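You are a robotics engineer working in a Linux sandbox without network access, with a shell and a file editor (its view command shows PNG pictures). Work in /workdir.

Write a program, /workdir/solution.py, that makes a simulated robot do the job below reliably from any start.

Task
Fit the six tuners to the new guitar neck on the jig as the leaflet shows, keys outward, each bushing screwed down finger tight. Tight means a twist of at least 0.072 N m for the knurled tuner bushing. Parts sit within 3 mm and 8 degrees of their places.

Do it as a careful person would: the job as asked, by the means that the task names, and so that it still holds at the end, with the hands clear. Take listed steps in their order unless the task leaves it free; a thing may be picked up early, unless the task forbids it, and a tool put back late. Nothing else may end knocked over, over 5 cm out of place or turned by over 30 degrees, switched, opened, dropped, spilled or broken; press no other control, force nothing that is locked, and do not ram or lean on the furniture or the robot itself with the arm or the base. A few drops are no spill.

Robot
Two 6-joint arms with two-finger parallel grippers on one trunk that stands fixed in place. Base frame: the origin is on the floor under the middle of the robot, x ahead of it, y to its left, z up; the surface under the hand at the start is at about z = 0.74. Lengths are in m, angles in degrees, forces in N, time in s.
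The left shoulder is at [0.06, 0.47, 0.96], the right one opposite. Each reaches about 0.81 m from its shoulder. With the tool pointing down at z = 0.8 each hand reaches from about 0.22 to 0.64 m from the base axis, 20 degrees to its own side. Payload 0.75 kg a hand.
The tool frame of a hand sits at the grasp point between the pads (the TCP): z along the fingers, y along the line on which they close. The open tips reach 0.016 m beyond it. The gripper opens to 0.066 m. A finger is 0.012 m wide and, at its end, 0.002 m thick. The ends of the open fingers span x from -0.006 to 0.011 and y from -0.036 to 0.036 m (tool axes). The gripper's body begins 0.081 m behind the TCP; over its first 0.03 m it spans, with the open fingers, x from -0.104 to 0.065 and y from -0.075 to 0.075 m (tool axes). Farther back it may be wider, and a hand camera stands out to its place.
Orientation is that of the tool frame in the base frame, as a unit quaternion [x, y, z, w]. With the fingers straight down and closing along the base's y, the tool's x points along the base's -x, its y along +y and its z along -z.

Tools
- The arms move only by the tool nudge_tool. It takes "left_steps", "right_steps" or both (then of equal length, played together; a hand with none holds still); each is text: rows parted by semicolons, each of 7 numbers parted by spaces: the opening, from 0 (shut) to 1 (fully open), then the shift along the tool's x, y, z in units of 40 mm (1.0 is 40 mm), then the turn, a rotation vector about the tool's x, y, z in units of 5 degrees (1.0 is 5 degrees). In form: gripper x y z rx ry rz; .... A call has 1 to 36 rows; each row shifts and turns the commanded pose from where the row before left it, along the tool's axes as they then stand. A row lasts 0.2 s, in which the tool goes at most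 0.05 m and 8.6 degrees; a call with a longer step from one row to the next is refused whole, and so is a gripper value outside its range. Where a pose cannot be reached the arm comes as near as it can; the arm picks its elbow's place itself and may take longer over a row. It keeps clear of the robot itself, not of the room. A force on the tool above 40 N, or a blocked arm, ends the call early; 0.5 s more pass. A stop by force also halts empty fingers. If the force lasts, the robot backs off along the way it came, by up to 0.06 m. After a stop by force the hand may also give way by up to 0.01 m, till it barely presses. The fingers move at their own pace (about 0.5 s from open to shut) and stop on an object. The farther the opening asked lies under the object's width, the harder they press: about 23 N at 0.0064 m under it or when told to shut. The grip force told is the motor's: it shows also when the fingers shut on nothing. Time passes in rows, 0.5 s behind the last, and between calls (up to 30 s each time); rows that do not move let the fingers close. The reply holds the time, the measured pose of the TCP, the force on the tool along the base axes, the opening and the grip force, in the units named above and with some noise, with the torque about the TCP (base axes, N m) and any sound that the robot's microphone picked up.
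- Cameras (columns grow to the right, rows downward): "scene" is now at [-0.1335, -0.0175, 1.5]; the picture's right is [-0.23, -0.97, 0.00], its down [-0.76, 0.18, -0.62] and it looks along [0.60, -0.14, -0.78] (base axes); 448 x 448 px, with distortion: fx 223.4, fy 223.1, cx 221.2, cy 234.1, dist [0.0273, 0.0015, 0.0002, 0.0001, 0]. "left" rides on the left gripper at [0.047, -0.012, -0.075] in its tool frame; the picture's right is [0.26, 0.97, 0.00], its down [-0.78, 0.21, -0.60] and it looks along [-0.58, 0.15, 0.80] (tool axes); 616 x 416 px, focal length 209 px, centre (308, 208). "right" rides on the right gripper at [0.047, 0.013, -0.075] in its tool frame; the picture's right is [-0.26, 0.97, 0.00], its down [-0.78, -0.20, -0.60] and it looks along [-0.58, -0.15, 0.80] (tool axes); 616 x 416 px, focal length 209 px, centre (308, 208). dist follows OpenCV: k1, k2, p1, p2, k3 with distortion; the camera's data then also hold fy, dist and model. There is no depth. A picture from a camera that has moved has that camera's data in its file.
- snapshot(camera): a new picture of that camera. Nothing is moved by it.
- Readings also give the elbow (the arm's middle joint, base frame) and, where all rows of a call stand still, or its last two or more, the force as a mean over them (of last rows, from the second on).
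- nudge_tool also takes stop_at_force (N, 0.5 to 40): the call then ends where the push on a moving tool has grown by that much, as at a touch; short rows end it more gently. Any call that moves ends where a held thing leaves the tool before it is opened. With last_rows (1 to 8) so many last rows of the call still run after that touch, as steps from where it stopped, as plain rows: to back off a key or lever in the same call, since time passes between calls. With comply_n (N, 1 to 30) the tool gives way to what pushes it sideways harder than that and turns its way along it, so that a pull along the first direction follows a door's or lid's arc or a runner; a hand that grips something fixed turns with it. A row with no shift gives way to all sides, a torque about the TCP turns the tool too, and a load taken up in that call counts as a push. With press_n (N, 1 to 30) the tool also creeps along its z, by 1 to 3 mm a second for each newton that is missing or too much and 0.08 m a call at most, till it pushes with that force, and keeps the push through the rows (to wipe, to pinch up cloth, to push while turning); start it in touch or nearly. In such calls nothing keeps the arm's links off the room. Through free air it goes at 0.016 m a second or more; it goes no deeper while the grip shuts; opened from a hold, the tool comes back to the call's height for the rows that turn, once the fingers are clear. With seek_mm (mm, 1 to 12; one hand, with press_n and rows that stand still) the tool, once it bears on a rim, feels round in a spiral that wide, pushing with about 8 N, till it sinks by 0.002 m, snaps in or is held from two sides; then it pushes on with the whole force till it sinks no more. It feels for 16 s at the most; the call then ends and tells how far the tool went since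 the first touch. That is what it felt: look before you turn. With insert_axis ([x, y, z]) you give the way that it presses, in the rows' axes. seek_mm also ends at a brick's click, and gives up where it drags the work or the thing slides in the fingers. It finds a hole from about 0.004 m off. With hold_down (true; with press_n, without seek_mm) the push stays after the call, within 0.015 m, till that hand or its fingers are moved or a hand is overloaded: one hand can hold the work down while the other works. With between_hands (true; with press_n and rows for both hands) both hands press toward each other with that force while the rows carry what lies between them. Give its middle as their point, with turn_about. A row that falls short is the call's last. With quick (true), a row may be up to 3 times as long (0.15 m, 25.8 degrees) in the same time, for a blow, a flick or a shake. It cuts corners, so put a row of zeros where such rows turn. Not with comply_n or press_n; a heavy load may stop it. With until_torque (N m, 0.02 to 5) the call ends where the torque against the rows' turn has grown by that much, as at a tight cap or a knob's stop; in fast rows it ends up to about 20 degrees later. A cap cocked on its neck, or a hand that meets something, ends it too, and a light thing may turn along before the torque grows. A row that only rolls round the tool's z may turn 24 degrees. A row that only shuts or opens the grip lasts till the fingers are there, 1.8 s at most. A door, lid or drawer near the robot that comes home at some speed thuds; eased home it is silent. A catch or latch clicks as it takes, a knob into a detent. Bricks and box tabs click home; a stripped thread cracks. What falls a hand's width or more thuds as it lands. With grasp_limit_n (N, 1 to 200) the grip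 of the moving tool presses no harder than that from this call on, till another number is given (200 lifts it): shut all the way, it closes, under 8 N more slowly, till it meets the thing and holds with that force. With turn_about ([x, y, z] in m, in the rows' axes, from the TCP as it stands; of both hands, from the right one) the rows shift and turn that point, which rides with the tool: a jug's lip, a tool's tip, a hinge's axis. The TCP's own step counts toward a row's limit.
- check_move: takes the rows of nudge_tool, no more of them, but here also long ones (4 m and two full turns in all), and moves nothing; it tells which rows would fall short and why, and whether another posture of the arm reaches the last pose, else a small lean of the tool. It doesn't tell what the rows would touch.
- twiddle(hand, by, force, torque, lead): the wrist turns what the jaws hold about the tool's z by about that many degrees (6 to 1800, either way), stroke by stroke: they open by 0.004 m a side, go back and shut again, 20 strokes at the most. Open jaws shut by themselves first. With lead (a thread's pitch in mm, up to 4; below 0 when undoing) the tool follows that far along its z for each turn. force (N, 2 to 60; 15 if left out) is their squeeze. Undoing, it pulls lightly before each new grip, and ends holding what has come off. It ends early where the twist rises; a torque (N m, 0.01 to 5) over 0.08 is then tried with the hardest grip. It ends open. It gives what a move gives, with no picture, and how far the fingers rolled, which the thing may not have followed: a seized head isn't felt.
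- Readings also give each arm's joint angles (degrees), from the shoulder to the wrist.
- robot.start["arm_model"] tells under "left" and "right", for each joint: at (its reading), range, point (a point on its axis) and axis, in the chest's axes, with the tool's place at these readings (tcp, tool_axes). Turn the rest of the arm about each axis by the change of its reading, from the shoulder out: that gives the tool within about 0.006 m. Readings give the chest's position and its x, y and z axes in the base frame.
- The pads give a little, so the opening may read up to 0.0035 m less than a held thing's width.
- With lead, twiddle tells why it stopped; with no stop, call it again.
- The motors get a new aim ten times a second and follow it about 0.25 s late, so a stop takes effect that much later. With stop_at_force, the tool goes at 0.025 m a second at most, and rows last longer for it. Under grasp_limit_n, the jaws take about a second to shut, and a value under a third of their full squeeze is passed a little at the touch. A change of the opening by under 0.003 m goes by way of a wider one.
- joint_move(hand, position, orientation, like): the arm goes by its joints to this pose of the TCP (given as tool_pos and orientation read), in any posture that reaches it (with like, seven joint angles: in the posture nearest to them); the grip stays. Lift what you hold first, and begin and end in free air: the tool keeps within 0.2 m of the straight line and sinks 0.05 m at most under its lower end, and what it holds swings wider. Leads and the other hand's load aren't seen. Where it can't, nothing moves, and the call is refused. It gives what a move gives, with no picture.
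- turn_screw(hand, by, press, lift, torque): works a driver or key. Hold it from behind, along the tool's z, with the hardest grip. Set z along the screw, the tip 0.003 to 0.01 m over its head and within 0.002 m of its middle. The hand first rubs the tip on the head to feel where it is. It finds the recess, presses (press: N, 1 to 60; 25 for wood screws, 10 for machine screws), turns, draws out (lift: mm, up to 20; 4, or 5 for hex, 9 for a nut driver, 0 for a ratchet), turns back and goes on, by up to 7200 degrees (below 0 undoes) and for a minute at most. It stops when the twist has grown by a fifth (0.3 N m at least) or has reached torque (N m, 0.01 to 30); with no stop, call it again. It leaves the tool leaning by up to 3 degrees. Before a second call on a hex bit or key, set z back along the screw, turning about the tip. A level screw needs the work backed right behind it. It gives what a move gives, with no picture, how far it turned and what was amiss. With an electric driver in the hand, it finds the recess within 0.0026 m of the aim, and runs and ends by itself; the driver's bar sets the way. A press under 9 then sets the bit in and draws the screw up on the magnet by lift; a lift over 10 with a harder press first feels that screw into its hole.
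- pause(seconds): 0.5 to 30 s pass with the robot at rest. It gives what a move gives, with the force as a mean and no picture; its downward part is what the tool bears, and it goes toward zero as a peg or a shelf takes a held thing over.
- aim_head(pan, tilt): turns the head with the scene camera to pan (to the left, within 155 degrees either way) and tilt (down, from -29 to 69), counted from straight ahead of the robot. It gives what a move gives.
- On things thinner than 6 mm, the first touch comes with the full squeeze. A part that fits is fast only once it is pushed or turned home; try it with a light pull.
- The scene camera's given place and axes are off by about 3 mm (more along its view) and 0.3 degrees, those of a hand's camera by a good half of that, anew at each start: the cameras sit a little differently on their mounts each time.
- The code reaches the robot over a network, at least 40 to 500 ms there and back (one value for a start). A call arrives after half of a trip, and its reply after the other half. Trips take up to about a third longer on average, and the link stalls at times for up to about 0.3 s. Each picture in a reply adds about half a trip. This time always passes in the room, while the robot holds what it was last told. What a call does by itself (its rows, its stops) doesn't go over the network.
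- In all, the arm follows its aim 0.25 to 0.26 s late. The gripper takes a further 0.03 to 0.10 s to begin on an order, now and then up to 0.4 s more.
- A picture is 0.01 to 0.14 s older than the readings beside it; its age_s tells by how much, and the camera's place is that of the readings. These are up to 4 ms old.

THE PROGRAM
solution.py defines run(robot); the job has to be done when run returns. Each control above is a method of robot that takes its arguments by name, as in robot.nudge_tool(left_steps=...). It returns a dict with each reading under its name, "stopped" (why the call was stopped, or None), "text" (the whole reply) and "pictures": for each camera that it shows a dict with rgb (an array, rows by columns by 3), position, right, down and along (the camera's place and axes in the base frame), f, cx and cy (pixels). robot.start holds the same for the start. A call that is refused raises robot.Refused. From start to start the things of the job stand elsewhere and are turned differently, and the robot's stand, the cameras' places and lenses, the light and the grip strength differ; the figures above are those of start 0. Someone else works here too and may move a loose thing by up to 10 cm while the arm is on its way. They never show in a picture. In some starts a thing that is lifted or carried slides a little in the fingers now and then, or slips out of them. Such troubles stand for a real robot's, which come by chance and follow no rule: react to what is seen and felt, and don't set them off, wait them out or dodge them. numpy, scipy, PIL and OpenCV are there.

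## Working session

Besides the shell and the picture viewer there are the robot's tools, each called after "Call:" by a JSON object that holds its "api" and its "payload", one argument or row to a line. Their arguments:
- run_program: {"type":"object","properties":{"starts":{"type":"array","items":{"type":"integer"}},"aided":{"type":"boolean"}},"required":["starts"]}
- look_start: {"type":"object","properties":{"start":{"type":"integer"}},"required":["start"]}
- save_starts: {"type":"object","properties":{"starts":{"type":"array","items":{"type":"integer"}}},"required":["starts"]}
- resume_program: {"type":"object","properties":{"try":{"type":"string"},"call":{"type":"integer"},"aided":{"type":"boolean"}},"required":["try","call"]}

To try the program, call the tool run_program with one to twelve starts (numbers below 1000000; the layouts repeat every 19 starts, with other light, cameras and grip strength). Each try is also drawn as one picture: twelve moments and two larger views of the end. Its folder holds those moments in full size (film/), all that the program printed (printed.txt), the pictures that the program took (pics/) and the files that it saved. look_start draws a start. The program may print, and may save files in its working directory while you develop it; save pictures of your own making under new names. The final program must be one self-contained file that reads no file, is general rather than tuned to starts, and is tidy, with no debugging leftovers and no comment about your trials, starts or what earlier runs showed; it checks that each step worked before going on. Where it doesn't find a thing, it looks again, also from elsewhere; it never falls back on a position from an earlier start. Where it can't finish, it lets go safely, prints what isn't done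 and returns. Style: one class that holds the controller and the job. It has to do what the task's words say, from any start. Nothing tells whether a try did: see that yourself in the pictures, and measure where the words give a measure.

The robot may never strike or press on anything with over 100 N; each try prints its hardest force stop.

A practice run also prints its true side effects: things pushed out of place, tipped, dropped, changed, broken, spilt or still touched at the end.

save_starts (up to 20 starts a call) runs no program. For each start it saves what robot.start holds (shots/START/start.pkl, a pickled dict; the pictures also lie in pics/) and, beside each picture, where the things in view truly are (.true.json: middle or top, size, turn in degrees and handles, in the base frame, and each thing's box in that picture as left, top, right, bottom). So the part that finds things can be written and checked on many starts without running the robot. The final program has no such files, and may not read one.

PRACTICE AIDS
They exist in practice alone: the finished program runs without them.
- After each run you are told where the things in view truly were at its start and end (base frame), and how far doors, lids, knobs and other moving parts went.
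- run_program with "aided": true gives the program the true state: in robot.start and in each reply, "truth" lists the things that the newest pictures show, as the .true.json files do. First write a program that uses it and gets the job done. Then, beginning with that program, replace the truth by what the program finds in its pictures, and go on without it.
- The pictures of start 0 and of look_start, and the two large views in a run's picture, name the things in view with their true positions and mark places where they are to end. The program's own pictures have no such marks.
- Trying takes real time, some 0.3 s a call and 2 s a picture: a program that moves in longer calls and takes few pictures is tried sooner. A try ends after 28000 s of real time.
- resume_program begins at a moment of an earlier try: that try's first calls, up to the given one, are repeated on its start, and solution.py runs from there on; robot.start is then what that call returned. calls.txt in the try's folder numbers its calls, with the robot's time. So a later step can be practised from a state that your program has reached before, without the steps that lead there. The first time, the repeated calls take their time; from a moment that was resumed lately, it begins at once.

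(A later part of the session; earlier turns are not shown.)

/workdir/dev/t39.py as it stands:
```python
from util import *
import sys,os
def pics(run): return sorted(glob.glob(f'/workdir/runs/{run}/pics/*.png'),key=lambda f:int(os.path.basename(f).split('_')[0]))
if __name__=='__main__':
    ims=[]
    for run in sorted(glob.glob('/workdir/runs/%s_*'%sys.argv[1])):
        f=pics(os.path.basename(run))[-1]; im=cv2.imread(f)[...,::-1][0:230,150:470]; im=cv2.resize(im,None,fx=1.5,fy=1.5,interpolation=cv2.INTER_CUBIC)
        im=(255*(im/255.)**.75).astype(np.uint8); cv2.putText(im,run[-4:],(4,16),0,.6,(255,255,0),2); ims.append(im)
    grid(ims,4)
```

```bash
cd /workdir; sed -n 1,330p src/h_job.py
```

```text
    # ------------------------------------------------------------ searching

    def get_bearings(self):
        """Finds the jig, the board and the neck, and calibrates both arms on them."""
        if not self.parts:
            self.state, self.spread = np.zeros(len(FIRST_SPREAD)), FIRST_SPREAD.copy()
        view, sightings = self.overview(), Counter()
        for name, place in USUAL_PLACES.items():
            self.seek_landmark(view, name, frame(origin=place), (0.07, 0.11), 7 * DEG)
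        self.forget(self.pose("board")[:3, 3])
        for hand, name, spot, reach, heading in FIRST_LOOKS:
            self.stand = self.pose("neck")
            target = carry(self.pose(name), np.r_[spot, 10] * MM)
            view = self.look_at(target, reach, hands=[hand], heading=heading * DEG)
            sightings.update(name for name, fit in view.agreement.items() if fit > 0.55)
        for name in LANDMARKS:
            if sightings[name] < 3:
                raise Mishap(f"the {name} is not found")
        self.oriented = True
        self.find_parts("tuner", "bushing")

    def forget(self, near, rounds=0):
        """Begins the search anew, from a place outward, after so many rounds in vain."""
        odd, seen = np.zeros((2,) + SEARCH_GRID.shape[:2])
        again = self.search is not None
        self.search = Record(odd=odd, seen=seen, near=near, leads=[], spots=[], rounds=rounds, again=again)

    def ground(self):
        """A grid of points just over the surfaces on which parts may lie."""
        points = carry(self.pose("jig"), SEARCH_GRID)
        points[..., 2] = self.terrain(parts=False)[cells(points)] + 7 * MM
        return points

    def scan(self, view):
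        """Adds what stands out in a view to the search, leaving out the things that are known."""
        known, neck, points = view.hidden.copy(), 0 * view.hidden, self.ground()
        for body, pose in self.things(self.parts):
            small = [item for item in body.blocks + body.patches if np.ptp(item.corners, axis=0).max() < 38 * MM]
            paint(known, view, small, pose, 1, grow=2)
        paint(neck, view, SHAPES["neck"].blocks, self.pose("neck"), 1)
        odd, seen = oddness(view, points, known)
        seen *= shows(view, project(view, points), neck) | (points[..., 2] > TABLE + 45 * MM)
        self.search.odd += odd * seen
        self.search.seen += seen

    def follow_lead(self):
        """Inspects the place that stands out most, or else looks where it has not; tells whether either is left."""
        search, points = self.search, self.ground()
        known = [core for part in self.parts for core in cores(part.kind, self.place_of(part))]
        likely = np.interp(points[..., 2] - TABLE, [0.03, 0.045, 0.065, 0.066], [1, 0.5, 0.5, 0])
        scores = cv2.GaussianBlur(search.odd / (search.seen + 5) * likely, (0, 0), 3)
        scores *= clear_of(points, known + search.leads, 15 * MM)
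        blind = points[(cv2.blur(search.seen, (15, 15)) < 5) & (likely > 0) & clear_of(points, search.spots, 40 * MM)]
        if scores.max() > (0.24 if len(blind) else 0.12):
            search.leads.append(points.reshape(-1, 3)[scores.argmax()])
            self.inspect(search.leads[-1])
        elif len(blind):
            search.spots.append(blind[distance(blind, search.near).argmin()])
            self.look_at(search.spots[-1], 0.24, self.generator.normal(size=3) * 0.2 - UP)
        else:
            return False
        return True

    def inspect(self, point):
        """Looks at a place closely from two sides, and notes the part that lies there."""
        sights = self.generator.normal(size=(2, 3)) * 0.2 * self.search.again - UP
        view = self.look_at(point, 0.13, sights[0])
        outward = unit((point - SHOULDER[view.camera]) * (1, 1, 0))
        views = [view, self.look_at(point, 0.13, outward + sights[1], [view.camera])]
        for view in views:
            self.screen(view, point)
        found = {kind: self.recognise(views, kind, point) for kind in SURE_FIT}
        kind = max(found, key=lambda kind: found[kind][1] - SURE_FIT[kind])
        if found[kind][1] > SURE_FIT[kind]:
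            self.enlist(kind, found[kind][0])

    def enlist(self, kind, pose):
        """Notes a part unless another is known in its place; what seemed a loose bushing gives way to a tuner."""
        rivals = [part for part in self.parts if self.clashes(part, kind, pose)]
        if all((kind, part.kind, part.seat) == ("tuner", "bushing", None) for part in rivals):
            new = Record(kind=kind, pose=pose, seat=self.seat_at(kind, pose), to_go=THREAD_TURN, slips=0, tight=False)
            self.parts = [part for part in self.parts if not self.clashes(part, kind, pose)] + [new]

    def clashes(self, part, kind, pose):
        """Whether a known part takes up room that another would need at a pose; a post leaves room for a bushing."""
        gap = distance(cores(kind, pose)[:, None], cores(part.kind, self.place_of(part))).min()
        return gap < 9 * MM and (part.kind == kind or self.bare(part) != "post")

    def seat_at(self, kind, pose):
        """The seat, if any, in which a part sits when it has this pose."""
        for seat in range(len(POCKETS)):
            place = self.seat_pose(kind, seat)
            step = step_to(place if kind == "tuner" else spun_like(place, pose), pose)
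            if np.hypot(*step[:2]) < 3 * MM and step[2] < SEAT_SLACK[kind] and np.linalg.norm(step[3:]) < 8 * DEG:
                return seat
        return None

    def find_parts(self, *kinds):
        """Searches till six parts of these kinds are known, or the table has been gone over twice in vain."""
        while self.search.rounds < 2 and any(len(self.stock(kind)) < len(POCKETS) for kind in kinds):
            self.persevere()
            try:
                if not self.follow_lead():
                    self.forget(self.search.near, self.search.rounds + 1)
            except Mishap as mishap:
                self.complain(mishap)

    def stock(self, kind):
        return [part for part in self.parts if part.kind == kind]

    def lose(self, part):
        """Gives up what is known of a part and looks again where it was."""
        place = carry(self.place_of(part), MIDDLE[part.kind])
        self.parts = [other for other in self.parts if other is not part]
        for arm in self.arms.values():
            arm.held = None if arm.held is part else arm.held
        self.forget(place)

    # ------------------------------------------------------------ handling the small parts

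    def hover(self, hand, tool):
        """A pose back from a grasp, from which the camera sees the part between the open fingers."""
        tools = shifted(backed(tool), np.arange(0, 0.1, 0.005)[:, None] * UP)
        costs = self.tightness(hand, shifted(tools, -5 * MM * UP), FULL_OPENING, self.terrain())
        return tools[np.isfinite(costs).argmax()]

    def sight(self, hand, part):
        """Measures a loose part anew from where the hand is, and tells how far that has moved it."""
        view, before = self.look(hand), part.pose
        self.screen(view, before[:3, 3], part)
        pose, fit = self.rest_part([view], part.kind, before, self.terrain(parts=False))
        if fit < SURE_FIT[part.kind] - 0.04:
            self.lose(part)
            raise Mishap(f"a {part.kind} is not where it was")
        part.pose = spun_like(pose, before) if part.kind == "bushing" else pose
        return distance(*(carry(pose, SHAPES[part.kind].corners) for pose in (before, part.pose))).max()

    def approach(self, hand, part, grasp):
        """Goes to just before a grasp and tells how far from its expected place the part shows there."""
        self.travel(hand, self.hover(hand, part.pose @ grasp), FULL_OPENING)
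        return self.sight(hand, part)

    def seize(self, hand, part, grasp, opening):
        """Comes down round a part and shuts the fingers."""
        tool = part.pose @ grasp
        self.grip(hand, opening)
        if self.settle(hand, shifted(tool, 9 * MM * upward(tool)), 0.9 * MM) > 5 * MM:
            raise Mishap(f"the fingers do not get round a {part.kind}")
        self.sink(hand, (self.tool(hand) - tool)[:3, 3] @ upward(tool) - 1.2 * MM)
        self.grip(hand, 0, grasp_limit_n=FULL_SQUEEZE)
        part.grip, self.arms[hand].held = inverse(self.tool(hand)) @ part.pose, part

    def pick(self, part, leg, goal):
        """Takes a part from where it lies, and tells with which hand."""
        for _ in range(3):
            if self.approach(leg.hand, part, leg.grasp) < 4 * MM:
                break
            leg = self.route(part, goal)
        else:
            self.approach(leg.hand, part, leg.grasp)
        hand, width = leg.hand, PINCH_WIDTH[part.kind]
        self.seize(hand, part, leg.grasp, width + GRIP_MARGIN)
        if abs(self.reply[hand + "_width"] - width) > 3 * MM:
            self.release(hand)
            self.lose(part)
            raise Mishap(f"the fingers missed a {part.kind}")
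        self.rise(hand, 22 * MM)
        self.check_grip(hand, 2)
        return hand

    def dislodge(self, part):
        """Moves a part from where no good grasp gets at it to a clear place."""
        try:
            hand, grasp = self.any_grasp(part)
        except Mishap:
            self.lose(part)
            raise
        self.approach(hand, part, grasp)
        self.seize(hand, part, grasp, BULK_OPENING[part.kind])
        self.put_aside(hand)

    def check_grip(self, hand, doubt):
        """Makes sure by touch and by sight that a part is held, measures how, and gives the view."""
        self.check_hold(hand)
        view = self.look(hand)
        if all(self.measure_grip(hand, view, doubt * factor) < PART_FIT for factor in (1, 2.5, 4)):
            raise Mishap(f"the {self.arms[hand].held.kind} does not sit in the fingers as it should")
        return view

    def release(self, hand):
        part, opening = self.arms[hand].held, self.reply[hand + "_width"] + GRIP_MARGIN
        part.pose, self.arms[hand].held = self.place_of(part), None
        self.grip(hand, opening)
        self.rise(hand, 30 * MM)

    def lower(self, hand, floor):
        """Sets down what a hand holds, from just over a floor, and lets go."""
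        part, tool = self.arms[hand].held, self.tool(hand)
        gap = min(clearance(part.kind, self.place_of(part), floor), self.lowest(hand, tool) - floor[cells(tool[:3, 3])])
        self.arrive(hand, shifted(tool, (4 * MM - gap) * UP))
        self.sink(hand, self.tool(hand)[2, 3] - tool[2, 3] + gap + 1 * MM)
        self.release(hand)

    def set_down(self, hand, leg):
        """Leaves a part at a stop on its way, to take it again in another grasp."""
        part = self.arms[hand].held
        self.travel(hand, shifted(leg.tool, 15 * MM * UP))
        self.check_hold(hand)
        self.measure_grip(hand, self.look(hand), 1.5)
        self.lower(hand, self.terrain(part))
        miss = carry(part.pose, MIDDLE[part.kind]) - carry(leg.rest, MIDDLE[part.kind])
        part.pose = shifted(leg.rest, miss * (1, 1, 0))

    def put_aside(self, hand):
        """Frees a hand after a mishap: what it still holds is set down in a clear place, by choice off the jig."""
        part = self.arms[hand].held
        if self.holds(hand):
            floor, tool = self.terrain(part), self.tool(hand)
            spots = self.clear_spots(part.kind, floor)
            height = tool[2, 3] - self.lowest(hand, tool) + 20 * MM
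            tools = np.array([frame(about(2, angle * DEG) @ tool[:3, :3], spot + height * UP)
                              for spot in spots for angle in range(-90, 91, 30)])
            on_jig = tools[:, 2, 3] - height > TABLE + (JIG_TOP - 4) * MM
            self.travel(hand, tools[np.argmin(self.strain(hand, tools) + 1.5 * on_jig)])
            self.lower(hand, floor)
        self.lose(part)

    def choose(self, parts, goal):
        """The part, if any, that is easiest to bring to a goal, and the first leg of its way."""
        for direct in (True, False):
            options = []
            for part in parts:
                with suppress(Mishap):
                    options.append((part, self.route(part, goal, direct=direct)))
            part, leg = min(options, key=lambda option: option[1].cost, default=(None, None))
            if leg and leg.cost < EASY_ROUTE + REGRASP:
                break
        return part, leg

    def fit_one(self, kind, seat):
        """Brings a part into a seat, setting it down on the way where the grasp or the hand has to change."""
        self.find_parts(kind)
        loose = [part for part in self.stock(kind) if part.seat is None]
        if not loose:
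            self.forget(self.search.near)
            raise Mishap(f"a {kind} is missing")
        goal = shifted(self.seat_pose(kind, seat), RELEASE_HEIGHT[kind] * UP)
        part, leg = self.choose(loose, goal)
        if not leg:
            self.dislodge(loose[0])
            raise Mishap(f"a {kind} lay in a cramped place")
        for _ in range(6):
            hand = self.pick(part, leg, goal)
            leg = self.route(part, goal, hand)
            if leg.legs == 1:
                return self.insert(hand, leg.tool, seat)
            self.set_down(hand, leg)
            leg = self.route(part, goal)
        raise Mishap(f"a {kind} gets no nearer to its place")

    def offset(self, part, seat):
        return (self.place_of(part) - self.seat_pose(part.kind, seat))[:3, 3]

    def over_seat(self, part, seat, tool, shift):
        """The pose, much like a given one, of the hand that holds a part at a shift from its seat."""
        pose = self.seat_pose(part.kind, seat)
        if part.kind == "bushing":
            pose = spun_like(pose, tool @ part.grip)
        return shifted(pose, shift) @ inverse(part.grip)

    def insert(self, hand, tool, seat):
        """Puts a tuner into its pocket or a bushing on its post, and makes sure that it sits there."""
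        part = self.arms[hand].held
        self.travel(hand, self.over_seat(part, seat, tool, (RIM_HEIGHT[part.kind] + 11 * MM) * UP))
        self.feel_for_seat(hand, tool, seat)
        self.release(hand)
        part.seat, part.to_go = seat, THREAD_TURN
        self.grip(hand, FULL_OPENING)
        self.check_seat(part, self.look(hand))

    def feel_for_seat(self, hand, tool, seat):
        """Lowers a part into its seat; where it lands on the rim or beside it, tries the next likely spot."""
        part = self.arms[hand].held
        kind, rim, eye = part.kind, RIM_HEIGHT[part.kind], (tool @ self.arms[hand].mount)[:3, 3]
        spots, chances = aiming_spots(kind, carry(tool @ part.grip, PINCH_POINT[kind]) - eye)
        highest = rim
        for attempt in range(8):
            fits = self.check_grip(hand, 1).agreement
            if max(fits.get("jig", 0), fits.get("neck", 0)) < 0.35:
                self.oriented = self.neck_laid
                raise Mishap("the jig is not where it was")
            aim = spots[np.argmax(capture(kind, spots, spots) @ chances)]
            self.settle(hand, self.over_seat(part, seat, tool, aim + (rim + 3.5 * MM) * UP), AIM[kind])
            start = self.offset(part, seat)
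            self.sink(hand, start[2] - rim + PLUNGE[kind])
            self.jostle(0.3 * MM)
            self.check_hold(hand)
            self.measure_grip(hand, self.look(hand), 1)
            landing = self.offset(part, seat)
            if landing[2] < highest - ENTRY[kind] + 0.2 * MM * attempt and self.push_home(hand, seat):
                return
            highest = np.clip(landing[2] - 0.6 * MM, highest, rim + 2 * MM)
            chances *= 1 - 0.92 * capture(kind, spots, np.linspace(start, landing, 5)).max(0)
            self.rise(hand, rim + 10 * MM - min(self.offset(part, seat)[2], rim))
        raise Mishap(f"a {kind} does not go in")

    def push_home(self, hand, seat):
        """Lowers a part that seems to have entered its seat to where it can be let go; tells whether it got there."""
        part = self.arms[hand].held
        height = self.offset(part, seat)[2] - RELEASE_HEIGHT[part.kind]
        for _ in range(3):
            if height < 2 * MM:
                break
            self.sink(hand, min(height, 7 * MM))
            before, height = height, self.offset(part, seat)[2] - RELEASE_HEIGHT[part.kind]
            if before - height < 0.4 * min(before, 7 * MM):
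                return before < 3.5 * MM
        return height < 3.5 * MM

    def seated(self, part, view):
        """The pose in which a view shows a fitted part, if it shows it in its seat."""
        place, name = self.seat_pose(part.kind, part.seat), self.bare(part)
        self.screen(view, place[:3, 3], part)
        height, shifts, twists = SEAT_PLAY[name]
        pose, fit = self.match_part([view], name, shifted(place, height * MM * UP), looseness(shifts, twists))
        return pose if fit > SEAT_FIT[name] and self.seat_at(part.kind, pose) == part.seat else None

    def check_seat(self, part, view):
        """Makes sure that a part sits in its place, from a view or else from two closer ones, and gives its pose."""
```

```bash
cd /workdir; sed -n 330,625p src/h_job.py
```

```text
        """Makes sure that a part sits in its place, from a view or else from two closer ones, and gives its pose."""
        pose, point = self.seated(part, view), carry(self.place_of(part), MIDDLE[part.kind])
        for sight in (-UP, unit(point - SHOULDER[view.camera]) - UP):
            if pose is None:
                pose = self.seated(part, self.look_at(point, 0.13, sight))
        if pose is None:
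            self.lose(part)
            raise Mishap(f"a {part.kind} does not sit in its place")
        return pose

    def fitted(self, kind):
        """The parts of a kind that sit in their seats, by seat."""
        return {part.seat: part for part in self.stock(kind) if part.seat is not None}

    def check_seats(self, kind, view):
        for part in self.fitted(kind).values():
            self.check_seat(part, view)

    # ------------------------------------------------------------ the neck

    def neck_errors(self, goal):
        """How far the neck's head and heel are from where a pose puts them."""
        return carry(self.pose("neck"), NECK_ENDS) - carry(goal, NECK_ENDS)

    def watch_neck(self, doubt):
        """Measures with both cameras how the neck lies in the fingers."""
        neck, tool = self.arms["right"].held, self.tool("right")
        pose = tool @ neck.grip
        self.check_hold("right")
        for slide in (doubt, 3 * doubt + 2, 12):
            shifts, twists = (0.6, slide, slide), (0.5 * slide, 0.5, 0.2)
            self.expect("neck", pose, looseness(shifts, twists, pose[:3, :3], pose[:3, :3] @ NECK_BALANCE))
            if min(self.look(hand).agreement.get("neck", 1) for hand in HANDS[::-1]) > GOOD_FIT + 0.03:
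                neck.grip = inverse(self.tool("right")) @ self.pose("neck")
                return
        raise Mishap("the neck is not seen in the fingers")

    def neck_tool(self, pose, height):
        """The pose of the hand that holds the neck at a height over a pose."""
        return shifted(pose, height * MM * UP) @ inverse(self.arms["right"].held.grip)

    def watch_pockets(self):
        """Posts the left hand's camera beyond the pockets, and gives its view."""
        target = carry(self.pose("jig"), np.array([0, 215, 45]) * MM)
        view = self.look_at(target, 0.22, np.array([0, -1, -1.2]), ["left"])
        self.arms["left"].watching = True
        return view

    def take_neck(self):
        """Lifts the neck at its point of balance, while the left hand's camera watches."""
        if not self.arms["left"].watching:
            self.watch_pockets()
        grasps = frame(leaning(*lattice((-90, 90), np.arange(-35, 31, 5)).T * DEG), NECK_BALANCE)
        costs = sum(self.strain("right", pose @ grasps) for pose in (self.pose("neck"), self.neck_seat()))
        grasp = grasps[costs.argmin()]
        self.travel("right", shifted(self.pose("neck") @ grasp, 50 * MM * UP), FULL_OPENING)
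        self.doubt("neck", sliding(1, 0.2))
        if self.look("right").agreement.get("neck", 0) < 0.55:
            self.find_neck()
            raise Mishap("the neck is not where it was")
        self.settle("right", shifted(self.pose("neck") @ grasp, 14 * MM * UP), 1 * MM)
        self.sink("right", 13 * MM)
        self.grip("right", 0, grasp_limit_n=FULL_SQUEEZE)
        self.arms["right"].held = Record(kind="neck", grip=inverse(self.tool("right")) @ self.pose("neck"))
        self.neck_laid = False
        self.rise("right", 38 * MM)
        self.watch_neck(3)

    def carry_neck(self, goal):
        """Levels the neck just over the height of the posts, and carries it to above a pose."""
        def move(pose):
            self.glide("right", self.neck_tool(pose, 57))
            with suppress(Mishap):
                self.watch_neck(1.5)
            self.check_hold("right")

        for _ in range(3):
            now = self.pose("neck")
            move(frame(spun_like(self.stand, now)[:3, :3], np.r_[now[:2, 3], goal[2, 3]]))
            if self.neck_errors(goal)[:, 2].min() > 49 * MM:
                break
        move(goal)
        self.arms["right"].arrivals = 0

    def align_neck(self, height, tolerance):
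        """Holds the neck at a height over its seat, with head and heel in line with it."""
        for _ in range(4):
            ends = carry(self.arms["right"].held.grip, NECK_ENDS)
            self.settle("right", self.neck_tool(self.neck_seat(), height), 0.8 * MM, ends)
            self.watch_neck(1)
            if distance(self.neck_errors(self.neck_seat())[:, :2], 0).max() < tolerance:
                break

    def sink_neck(self, height):
        """Lowers the neck to a height over its seat, and tells how far above that its head or heel stays."""
        self.sink("right", self.neck_errors(self.neck_seat())[:, 2].mean() - height * MM)
        self.jostle(0.3 * MM)
        self.watch_neck(1)
        return self.neck_errors(self.neck_seat())[:, 2].max() - height * MM

    def let_neck_go(self):
        self.grip("right", FULL_OPENING)
        self.arms["right"].held = None
        self.rise("right", 50 * MM)

    def lay_neck(self):
        """Lays the neck over the posts, with its heel in the cradle."""
        self.check_seats("tuner", self.watch_pockets())
        self.take_neck()
        self.carry_neck(self.neck_seat())
        for _ in range(3):
            self.align_neck(39, 1.5 * MM)
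            if self.sink_neck(22) < 5 * MM:
                break
        else:
            raise Mishap("the neck does not go over the posts")
        for _ in range(5):
            self.align_neck(14, 1 * MM)
            if self.sink_neck(-3) < 5 * MM or self.sink_neck(-3) < 5 * MM:
                break
        else:
            raise Mishap("the neck does not go down")
        self.let_neck_go()
        self.check_neck()

    def check_neck(self):
        """Makes sure from both ends that the neck lies in its seat, with a post in each hole."""
        self.doubt("neck", looseness((1, 1, 1), (0.2, 0.5, 0.2)))
        view = self.look("left")
        self.arms["left"].watching = False
        self.check_seats("tuner", view)
        self.look_at(carry(self.neck_seat(), NECK_ENDS[1]), 0.18, hands=["right"])
        errors = self.neck_errors(self.neck_seat())
        if distance(errors.mean(0), 0) > 2.7 * MM or errors[:, 2].max() > 3.5 * MM:
            raise Mishap("the neck does not lie in its seat")
        self.neck_laid = True

    def find_neck(self):
        """Looks for the neck anew, first with the head's camera."""
        self.seek_landmark(self.overview(), "neck", shifted(self.stand, (0.07, 0, 0)), (0.08, 0.05), 7 * DEG)
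        self.doubt("neck", looseness((8, 8, 10), (2, 6, 1)))
        for spot, reach in (((0, -0.2, 0), 0.36), ((0, -0.05, 0), 0.22), ((0, -0.4, 0), 0.22)):
            self.look_at(carry(self.pose("neck"), spot), reach)

    def return_neck(self):
        """Frees the hand: if it still holds the neck, that goes back on its stand."""
        if self.holds("right"):
            self.jump("right", self.joints("right"))
            self.rise("right", 30 * MM)
            self.carry_neck(self.stand)
            self.settle("right", self.neck_tool(self.stand, 12), 1 * MM)
            self.sink("right", 14 * MM)
        self.let_neck_go()
        self.find_neck()

    def uncover_pockets(self):
        self.take_neck()
        self.return_neck()

    # ------------------------------------------------------------ screwing

    def stroke(self, hand, tools, squeeze):
        """Takes a new hold of a bushing and turns it through tool poses; tells how far, if it kept its hold."""
        nearest = np.argmin([np.linalg.norm(step_to(self.tool(hand), tool)[3:]) for tool in tools])
        way_back = [self.readings_for(hand, tool) for tool in shifted(tools[nearest:0:-1], 7 * MM * UP)]
        self.arrive(hand, tools[0], way_back, opening=PINCH_WIDTH["bushing"] + GRIP_MARGIN)
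        before = self.tool(hand)
        self.follow(hand, [self.readings_for(hand, tool) for tool in shifted(tools[1:], -1.5 * MM * UP)],
                    opening=0, grasp_limit_n=squeeze)
        gripped = abs(self.reply[hand + "_width"] - PINCH_WIDTH["bushing"]) < 2.5 * MM
        return -step_to(before, self.tool(hand))[5] * gripped

    def turn_bushing(self, hand, arc, pose, part):
        """Gives a bushing some strokes; tells whether the fingers kept their hold.

        Long strokes run it down its thread. Short ones then tighten it till the fingers slip, so the squeeze bounds
        the twist; each takes hold at another angle, since the pads do not bite equally well all round the head.
        """
        turned = 0
        for _ in range(7):
            lowered = shifted(pose, -THREAD_LENGTH * turned / THREAD_TURN * UP)
            if part.to_go > 4 * ARC_STEP:
                angle = self.stroke(hand, lowered @ central(arc, int(part.to_go / ARC_STEP)), SQUEEZE)
                turned, part.to_go, part.slips = turned + angle, part.to_go - angle, 0
            else:
                angle = self.stroke(hand, lowered @ staggered(arc, part.slips), LAST_SQUEEZES[part.slips])
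                part.slips += int(angle != 0)
            if angle == 0 or turned > 380 * DEG or part.slips == len(LAST_SQUEEZES):
                break
        self.grip(hand, PINCH_WIDTH["bushing"] + GRIP_MARGIN)
        self.rise(hand, 25 * MM)
        self.jostle(0.3 * MM)
        return angle != 0

    def screw_down(self, part):
        """Turns a bushing till it shows to be down on the neck and the fingers have slipped on it."""
        hand, arc = self.stroke_arc(part)
        self.travel(hand, shifted(self.place_of(part) @ arc[len(arc) // 2], 25 * MM * UP), FULL_OPENING)
        for slack in np.linspace(1.3, 2.2, 18) * MM:
            pose = self.check_seat(part, self.look(hand))
            height = (pose - self.place_of(part))[2, 3]
            part.to_go = max(part.to_go, min((height - slack) / THREAD_LENGTH, 1) * THREAD_TURN)
            if part.to_go <= 4 * ARC_STEP and part.slips == len(LAST_SQUEEZES):
                part.tight = True
                return
            if not self.turn_bushing(hand, arc, frame(self.place_of(part)[:3, :3], pose[:3, 3]), part):
                arc = central(arc, int(np.clip(len(arc) - 2, 4, 9)))
        raise Mishap("a bushing does not go down")

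    # ------------------------------------------------------------ the job

    def inspect_work(self):
        """Takes a last look at the neck and the bushings."""
        self.check_seats("bushing", self.look_at(carry(self.pose("neck"), (0, -0.04, 0.02)), 0.15))
        self.inspected = True

    def free_seat(self, kind):
        return min(set(range(len(POCKETS))) - set(self.fitted(kind)), default=None)

    def free_hands(self):
        """Puts down what the hands hold after a mishap."""
        for hand, arm in self.arms.items():
            if arm.held and arm.held.kind == "neck":
                self.return_neck()
            elif arm.held:
                self.put_aside(hand)

    def next_step(self):
        """The first thing that is still to do, in the order of the leaflet."""
        if any(arm.held for arm in self.arms.values()):
            return self.free_hands
        if not self.oriented:
            return self.get_bearings
        if not self.neck_laid:
            if self.pockets_covered():
                return self.uncover_pockets
            if self.free_seat("tuner") is not None:
                return partial(self.fit_one, "tuner", self.free_seat("tuner"))
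            return self.lay_neck
        for part in self.fitted("bushing").values():
            if not part.tight:
                return partial(self.screw_down, part)
        if self.free_seat("bushing") is not None:
            return partial(self.fit_one, "bushing", self.free_seat("bushing"))
        return None if self.inspected else self.inspect_work

    def complain(self, mishap):
        print(f"Mishap: {mishap}.")
        self.setbacks += 1
        self.patience -= 1

    def persevere(self):
        """Gives up after too many mishaps, in a row or in all, or after too long a time."""
        if self.patience < 0 or self.setbacks > 12 or self.reply["t"] > TIME_LIMIT:
            raise Defeat

    def attempt(self, step):
        try:
            step()
        except (Mishap, ArithmeticError, ValueError, cv2.error) as mishap:
            self.complain(mishap)

    def work(self):
        """Does the job, puts down what the hands still hold, withdraws them, and tells what is not done."""
        with suppress(Defeat):
            while step := self.next_step():
                self.persevere()
                progress = self.progress()
                self.attempt(step)
                if self.progress() > progress:
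                    self.setbacks = 0
        self.attempt(self.free_hands)
        for hand in HANDS:
            self.attempt(partial(self.park, hand))
        self.report()

    def progress(self):
        return sum(self.tally().values())

    def tally(self):
        return {"tuners fitted": len(self.fitted("tuner")), "necks laid": int(self.neck_laid),
                "bushings put on": len(self.fitted("bushing")),
                "bushings tight": sum(part.tight for part in self.fitted("bushing").values())}

    def report(self):
        if self.inspected:
            print("Done: the six tuners are fitted and their bushings are tight.")
        else:
            print("Not finished:", ", ".join(f"{count} {what}" for what, count in self.tally().items()))


def run(robot):
    TunerFitter(robot).work()
```

```bash
cd /workdir; ls runs | tail -14; ls runs/028_start1023 | head; ls runs/028_start1023/pics | wc -l; sed -n 1,6p runs/028_start1023/calls.txt | cut -c1-400; cat runs/028_start1023/printed.txt; cat dev/t40.py; cat dev/t42.py; ls dev
```

```text
027_start93
027_start99
028_start1010
028_start1011
028_start1013
028_start1014
028_start1016
028_start1018
028_start1019
028_start1020
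028_start1021
028_start1022
028_start1023
028_start1024
calls.txt
film
film.png
pics
printed.txt
solution.py
1252
1 0.8 s nudge_tool
2 1.5 s joint_move
3 4.1 s nudge_tool
4 4.9 s nudge_tool
5 5.7 s joint_move
6 9.1 s nudge_tool
Mishap: a bushing does not sit in its place.
Mishap: a bushing is missing.
Mishap: a bushing is missing.
Mishap: a bushing is missing.
Mishap: a bushing is missing.
Mishap: a bushing is missing.
Not finished: 6 tuners fitted, 1 necks laid, 5 bushings put on, 5 bushings tight
from t39 import *
run=sys.argv[1]; a,b=map(int,sys.argv[2:4]); ims=[]
for f in pics(run):
    n=int(os.path.basename(f).split('_')[0])
    if a<=n<=b:
        im=cv2.imread(f)[...,::-1][20:230,190:430]; im=cv2.resize(im,None,fx=2,fy=2,interpolation=cv2.INTER_CUBIC)
        im=(255*(im/255.)**.7).astype(np.uint8); cv2.putText(im,os.path.basename(f)[:-4],(4,16),0,.6,(255,255,0),2); ims.append(im)
        j=json.load(open(f[:-4]+'.json')); print(os.path.basename(f),j.get('position'),j.get('along'))
grid(ims,4)
from util import *
rows=pickle.load(open('/tmp/rows.pkl','rb')); runs={}
f=TunerFitter.__new__(TunerFitter); f.generator=np.random.default_rng(0)
SHAPES['long']=shape(block(ring(2.5, 12), 26, POST_TOP, STEEL,1.5,edges='top side'))
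for r in rows:
    R=runs.setdefault(r['run'],None) or Run(r['run']); runs[r['run']]=R; v=R.view(r['n'],grow=1)
    v.cover=v.hidden.copy(); k,p,s=v.parts[v.held[0]]; paint(v.cover,v,SHAPES[k].blocks,p,1,grow=1)
    x,y=POCKETS[r['seat']]; place=v.marks['neck']@frame(origin=np.array([x,y-POCKETS[0][1],JIG_TOP-NECK_REST])*MM)
    m=edge_maps(v); f.maps=lambda view:m
    for name in ('post','long'):
        pose,fit=f.match_part([v],name,place,looseness((2,2,.2),(0,0,0)))
        r[name]=r['B']@(pose-place)[:3,3]/MM; r[name+'fit']=fit
pickle.dump(rows,open('/tmp/rows.pkl','wb'))
high=[r for r in rows if r['est'][2]>.0265 and r['tilt']<8]
E=np.array([r['err'] for r in high]); print(len(high),E.mean(0),E.std(0))
for name in ('post','long'):
    C=np.array([r[name] for r in high]); F=np.array([r[name+'fit'] for r in high]); print(name,'fit',np.percentile(F,[5,25,50,75]),'corr mean',C.mean(0),C.std(0),'resid',(E-C).mean(0),(E-C).std(0),abs(E-C).max(0),[np.corrcoef(E[:,i],C[:,i])[0,1].round(2) for i in (0,1)])
for r in high:
    if abs(r['err'][1])>1.8 or abs(r['err'][0])>3.5 or abs(r['err']-r['long'])[1]>1.5: print(r['run'],r['n'],r['seat'],r['err'].round(1),r['long'].round(1),round(r['longfit'],2))
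__pycache__
ba.py
cal1.py
cal2.py
cal3.py
cal4.py
cal5.py
cal6.py
cal6b.py
cal7.py
cal8.py
cal9.py
ck.py
col1.py
common.py
d18.py
data.py
fit1.py
fit2.py
fit3.py
forces.py
fr1.py
geo.py
harness.py
ins.py
kin.py
look1.py
mock.py
plot.py
replay.py
rig.py
show.py
sol.py
strokes.py
t1.py
t10.py
t11.py
t12.py
t13.py
t14.py
t15.py
t16.py
t17.py
t2.py
t20.py
t21.py
t22.py
t23.py
t24.py
t25.py
t26.py
t27.py
t28.py
t29.py
t3.py
t30.py
t31.py
t32.py
t33.py
t34.py
t35.py
t36.py
t37.py
t38.py
t39.py
t4.py
t40.py
t41.py
t42.py
t5.py
t6.py
t7.py
t7all.sh
t8.py
t9.py
trunk.py
util.py
x1.py
x10.py
x11.py
x12.py
x13.py
x14.py
x15.py
x16.py
x17.py
x2.py
x3.py
x4.py
x5.py
x6.py
x7.py
x8.py
x9.py
zoom.py
```

```bash
cd /workdir; cat src/e_move.py src/f_parts.py
```

```text
    # ------------------------------------------------------------ moving

    def order(self, control, **arguments):
        try:
            self.reply = getattr(self.robot, control)(**arguments)
        except self.robot.Refused as refusal:
            raise Mishap(f"the robot refused a move: {refusal}") from refusal
        return self.reply

    def play(self, hand, commands, opening=None, **options):
        """Moves the fingers, then the arm through commanded postures; tells whether it came to their end."""
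        arm = self.arms[hand]
        if opening is not None and opening != arm.opening:
            arm.opening, commands = opening, [arm.aim, *commands]
        poses = np.array([forward(hand, joints)[0] for joints in [arm.aim, *commands]])
        rows = [" ".join(f"{value:.6f}" for value in (arm.opening / FULL_OPENING, *step[:3, 3] / ROW_SHIFT,
                                                      *turn_vector(step[:3, :3]) / ROW_TURN))
                for step in inverse(poses[:-1]) @ poses[1:]]
        for first in range(0, len(rows), MOST_ROWS):
            reply = self.order("nudge_tool", **{hand + "_steps": ";".join(rows[first:first + MOST_ROWS])}, **options)
            if reply["stopped"] or "short" in reply["text"]:
                self.lose_aim(hand)
                return False
        arm.aim = commands[-1]
        return True

    def lose_aim(self, hand):
        """Guesses the command after a call that has changed it in its own way."""
        arm, joints = self.arms[hand], self.joints(hand)
        arm.aim, arm.sure = joints - slack(hand, joints)[0] - arm.bias, False

    def command(self, hand, joints):
        """Commands a posture by a joint move, which is more exact than rows and makes the command known."""
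        if not np.isfinite(joints).all():
            raise Mishap("a pose is out of reach")
        pose = forward(hand, joints)[0]
        self.order("joint_move", hand=hand, position=pose[:3, 3].tolist(),
                   orientation=quaternion(pose[:3, :3]).tolist(),
                   like=np.insert(joints * JOINT_SIGNS[hand] / DEG, 2, 0).tolist())
        self.arms[hand].aim, self.arms[hand].sure = joints, True
        if self.reply["stopped"]:
            self.lose_aim(hand)

    def jump(self, hand, joints):
        self.command(hand, joints - slack(hand, joints)[0] - self.arms[hand].bias)

    def follow(self, hand, postures, **options):
        """Moves through postures, commanding beyond each by what sag and friction take away."""
        if not np.isfinite(postures).all():
            raise Mishap("a pose is out of reach")
        arm, last, commands = self.arms[hand], self.joints(hand), []
        sag, friction = slack(hand, last)
        lead = (arm.aim - last + sag + arm.bias) / friction
        for joints in postures:
            lead = np.clip(lead + (joints - last) / (0.05 * DEG), -1, 1)
            sag, friction = slack(hand, joints)
            commands += in_rows(hand, (commands or [arm.aim])[-1], joints - sag - arm.bias + lead * friction)
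            last = joints
        return self.play(hand, commands, **options)

    def line(self, hand, start, goal, pace):
        """The postures along a straight line between two tool poses, a pace apart."""
        step = step_to(start, goal)
        count = int(max(np.linalg.norm(step[:3]) / pace, np.linalg.norm(step[3:]) / (6 * DEG))) + 1
        return [self.readings_for(hand, stepped(start, step * (k + 1) / count)) for k in range(count)]

    def glide(self, hand, goal, pace=20 * MM, **options):
        return self.follow(hand, self.line(hand, self.tool(hand), goal, pace), **options)

    def rise(self, hand, height):
        tool = self.tool(hand)
        return self.glide(hand, shifted(tool, height * upward(tool)))

    def grip(self, hand, opening, **options):
        """Moves the fingers alone and waits for them."""
        return self.play(hand, [self.arms[hand].aim], min(opening, FULL_OPENING), **options)

    def arrive(self, hand, goal, via=None, **options):
        """Comes down on a pose with every joint running against its friction, and learns from the miss."""
        arm, joints = self.arms[hand], self.readings_for(hand, goal)
        way = self.readings_for(hand, shifted(goal, 7 * MM * upward(goal))) - joints
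        sag, friction = slack(hand, joints)
        way, lead = np.copysign(np.maximum(abs(way), 0.2 * DEG), way), np.copysign(friction, way)
        if via is None:
            self.jump(hand, joints + way + np.copysign(friction, joints + way - self.joints(hand)))
        else:
            self.follow(hand, via + [joints + way], **options)
        self.jump(hand, joints - lead)
        arm.arrivals += 1
        gain = max(0.9 / arm.arrivals, 0.4) * (arm.sure and not self.presses(hand))
        arm.bias += np.clip(gain * (self.joints(hand) - joints), -0.6 * DEG, 0.6 * DEG)
        arm.bias = np.clip(arm.bias, -1.5 * DEG, 1.5 * DEG)

    def presses(self, hand):
        return self.reply[hand + "_force"][2] > FIRM_TOUCH

    def settle(self, hand, goal, tolerance, points=np.zeros((1, 3))):
        """Arrives at a pose till points that ride with the tool are near their places, and tells how near."""
        for attempt in range(5):
            self.arrive(hand, goal)
            miss = distance((carry(self.tool(hand), points) - carry(goal, points)) * (1, 1, 0.4), 0).max()
            if miss < tolerance * (1 + attempt / 4) or self.presses(hand):
                break
        return miss

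    def sink(self, hand, depth):
        """Lowers the command from where the tool is, so that it presses lightly on what it meets."""
        tool = self.tool(hand)
        lower = self.readings_for(hand, shifted(tool, -depth * upward(tool)))
        self.command(hand, self.arms[hand].aim + lower - self.joints(hand))

    def lowest(self, hand, tool):
        """The height of the lowest point of a hand and of what it holds."""
        held, corners = self.arms[hand].held, [GRIPPERS[hand].corners, finger_shape(self.arms[hand].opening).corners]
        if held:
            corners.append(carry(held.grip, SHAPES[held.kind].corners))
        return carry(tool, np.vstack(corners))[:, 2].min()

    def aloft(self, hand, tool):
        """A tool pose raised, if need be, above everything on the table."""
        return shifted(tool, max(SAFE_HEIGHT - self.lowest(hand, tool), 0) * UP)

    def travel(self, hand, goal, opening=None):
        """Goes up, across and down to a tool pose; the other arm makes way first."""
        other = HANDS[hand == "left"]
        if not self.arms[other].parked and not self.arms[other].watching:
            self.park(other)
        self.arms[hand].parked, self.arms[hand].watching, self.arms[hand].arrivals = False, False, 0
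        self.cross(hand, goal, opening)

    def cross(self, hand, goal, opening=None):
        held = self.arms[hand].held
        for _ in range(3):
            if not self.arms[hand].sure:
                self.glide(hand, self.aloft(hand, self.tool(hand)))
                self.jump(hand, self.joints(hand))
            start = self.tool(hand)
            up, over = self.aloft(hand, start), self.aloft(hand, goal)
            postures = self.line(hand, start, up, 30 * MM)
            for joints in in_rows(hand, postures[-1], self.readings_for(hand, over), 0.85):
                tool = self.tool_at(hand, joints)[0]
                lift = max(SAFE_HEIGHT - self.lowest(hand, tool), 0) / distance(tool[:2, 3], SHOULDER[hand][:2])
                postures.append(joints - [0, lift, 0, 0, 0, 0])
            if self.follow(hand, postures + self.line(hand, over, goal, 20 * MM), opening=opening):
                return
            if held:
                self.check_hold(hand)
        raise Mishap("the way is blocked")

    def park(self, hand):
        self.cross(hand, frame(leaning(0, 0), SHOULDER[hand] + PARKING))
        self.arms[hand].parked, self.arms[hand].watching = True, False

    def holds(self, hand):
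        return self.reply[hand + "_width"] > 0.4 * PINCH_WIDTH[self.arms[hand].held.kind]

    def check_hold(self, hand):
        if not self.holds(hand):
            raise Mishap(f"the {self.arms[hand].held.kind} has slipped out")

    # ------------------------------------------------------------ the small parts

    def place_of(self, part):
        """Where a part is now, be it loose, held or fitted."""
        for hand, arm in self.arms.items():
            if arm.held is part:
                return self.tool(hand) @ part.grip
        return part.pose if part.seat is None else self.seat_pose(part.kind, part.seat)

    def seat_pose(self, kind, seat):
        """Where a tuner or a bushing belongs."""
        (x, y), (landmark, origin) = POCKETS[seat], SEAT_BASE[kind]
        return self.pose(landmark) @ frame(about(2, np.pi * (x < 0)), np.add(origin, (x, y, 0)) * MM)

    def neck_seat(self):
        return self.pose("jig") @ frame(origin=np.array([0, POCKETS[0][1], NECK_REST]) * MM)

    def pockets_covered(self):
        return distance(self.pose("neck")[:2, 3], self.neck_seat()[:2, 3]) < 0.085

    def bare(self, part):
        """The name of the shape that shows of a part: once it is fitted, the neck hides some of it."""
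        if part.seat is None or not self.pockets_covered():
            return part.kind
        return "post" if part.kind == "tuner" else "head"

    def screen(self, view, point, part=None):
        """Marks the pixels in which the fingers, or parts other than one, may hide what lies at a point."""
        view.cover, eye = view.hidden.copy(), view.pose[:3, 3]
        for other in self.parts:
            if other is not part and distance(self.place_of(other)[:3, 3], eye) < distance(point, eye) + 0.02:
                paint(view.cover, view, SHAPES[self.bare(other)].blocks, self.place_of(other), 1, grow=1)

    def clue(self, view, kind, pose):
        """A view with its maps, and the directions and places of the edges that a part shows in it."""
        edges = outline(SHAPES[kind], carry(inverse(pose), view.pose[:3, 3]))
        return view, self.maps(view), edge_directions(view, edges, pose), carry(pose, edges.points)

    def match_part(self, views, kind, pose, spread, starts=2):
        """The pose of a part, within a covariance, that fits some views best, and its fit."""
        step = hunt([self.clue(view, kind, pose) for view in views], pose[:3, 3], spread, self.generator)
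        return max((fit_shape(views, SHAPES[kind], pose, spread, reaches, start)
                    for start, reaches in ((step, (3, 2, 2)), (0 * step, (5, 3, 2, 2)))[:starts]), key=SECOND)

    def range_part(self, views, kind, pose, eye, floor):
        """Slides a pose along the sight line from an eye to where it rests on the floor and suits the views."""
        shifts = np.arange(-30, 31)[:, None] * MM * unit(carry(pose, SHAPES[kind].corners.mean(0)) - eye)
        scores = -0.012 * np.minimum(abs(clearance(kind, shifted(pose, shifts), floor)), 12 * MM) / MM
        for view, maps, ways, points in (self.clue(view, kind, pose) for view in views):
            scores += maps[ways, pixel_indices(view, frame(origin=shifts), points)].mean(1)
        return shifted(pose, shifts[scores.argmax()])

    def rest_part(self, views, kind, pose, floor):
        """Fits a part that rests on something near a pose, standing flat if it can; gives its pose and its fit."""
        options = [(pose, looseness((2, 2, 2), (4, 4, 4)), 0)]
        if len(views) == 1:
            options.append((pose, looseness((1.5, 1.5, 1), (1, 1, 1)), 0.05))
        if askew(pose) < 22 * DEG:
            bonus = 0.06 if len(views) > 1 else 0.09
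            options.append((levelled(kind, pose, floor), looseness((2.5, 2.5, 0.5), (0.3, 0.3, 5)), bonus))
        results = []
        for start, spread, bonus in options:
            pose, fit = self.match_part(views, kind, start, spread)
            if len(views) > 1:
                play = looseness([0.6] * 3, [0.5] * 3)
                fit = np.mean([fit_shape([view], SHAPES[kind], pose, play, (2, 2, 2))[1] for view in views])
            points = carry(pose, SHAPES[kind].points)
            shown = np.mean([shows(view, project(view, points), view.cover) for view in views])
            results.append((pose, fit + bonus - misplacement(kind, pose, floor) - max(0.5 - shown, 0)))
        return max(results, key=SECOND)

    def recognise(self, views, kind, point):
        """The pose of a part near a point that explains some views best, and its fit."""
        floor, tries = self.terrain(parts=False), []
        point = np.r_[point[:2], floor[cells(point + np.c_[ring(12 * MM), np.zeros(16)])].mean() + 9 * MM]
        for view in views:
            for pose in guesses(view, kind, point, 6):
                pose = self.range_part(views, kind, pose, view.pose[:3, 3], floor)
                pose, fit = self.match_part(views, kind, pose, looseness((2, 2, 2), (6, 6, 6)), 1)
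                tries.append((pose, fit - misplacement(kind, pose, floor)))
        tries.sort(key=SECOND, reverse=True)
        return max((self.rest_part(views, kind, pose, floor) for pose, _ in tries[:3]), key=SECOND)

    def measure_grip(self, hand, view, doubt):
        """Measures how a part sits in the fingers; a small change of its distance from the camera is not believed."""
        part = self.arms[hand].held
        pinch, axis = carry(part.grip, PINCH_POINT[part.kind]), part.grip[:3, 2]
        flat = unit(axis * (1, 0, 1))
        grip = shifted(swung(part.grip, np.cross(axis, flat), pinch), (0, -pinch[1], 0))
        pose = view.tool @ grip
        axes = view.tool[:3, :3] @ np.c_[np.cross((0, 1, 0), flat), (0, 1, 0), flat]
        pivot = pose[:3, :3] @ PINCH_POINT[part.kind]
        spread = looseness((doubt, 0.25, doubt), (1, 2.5 * doubt, 2.5 * doubt), axes, pivot)
        view.cover = np.zeros_like(view.hidden)
        paint(view.cover, view, view.fingers.blocks, view.tool, 1, grow=1)
        pose, fit = self.match_part([view], part.kind, pose, spread)
        if fit > PART_FIT:
            before, after = carry(view.tool, pinch), carry(pose, PINCH_POINT[part.kind])
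            sight, blur = unit(after - view.pose[:3, 3]), DEPTH_BLUR[part.kind]
            part.grip = inverse(view.tool) @ shifted(pose, np.clip((before - after) @ sight, -blur, blur) * sight)
        return fit
```

Call:
{"api": "save_starts", "payload": {
  "starts": [1023]
}}

```text
shots/1023: start.pkl, pics/000_scene.true.json, pics/000_right.true.json, pics/000_left.true.json
```

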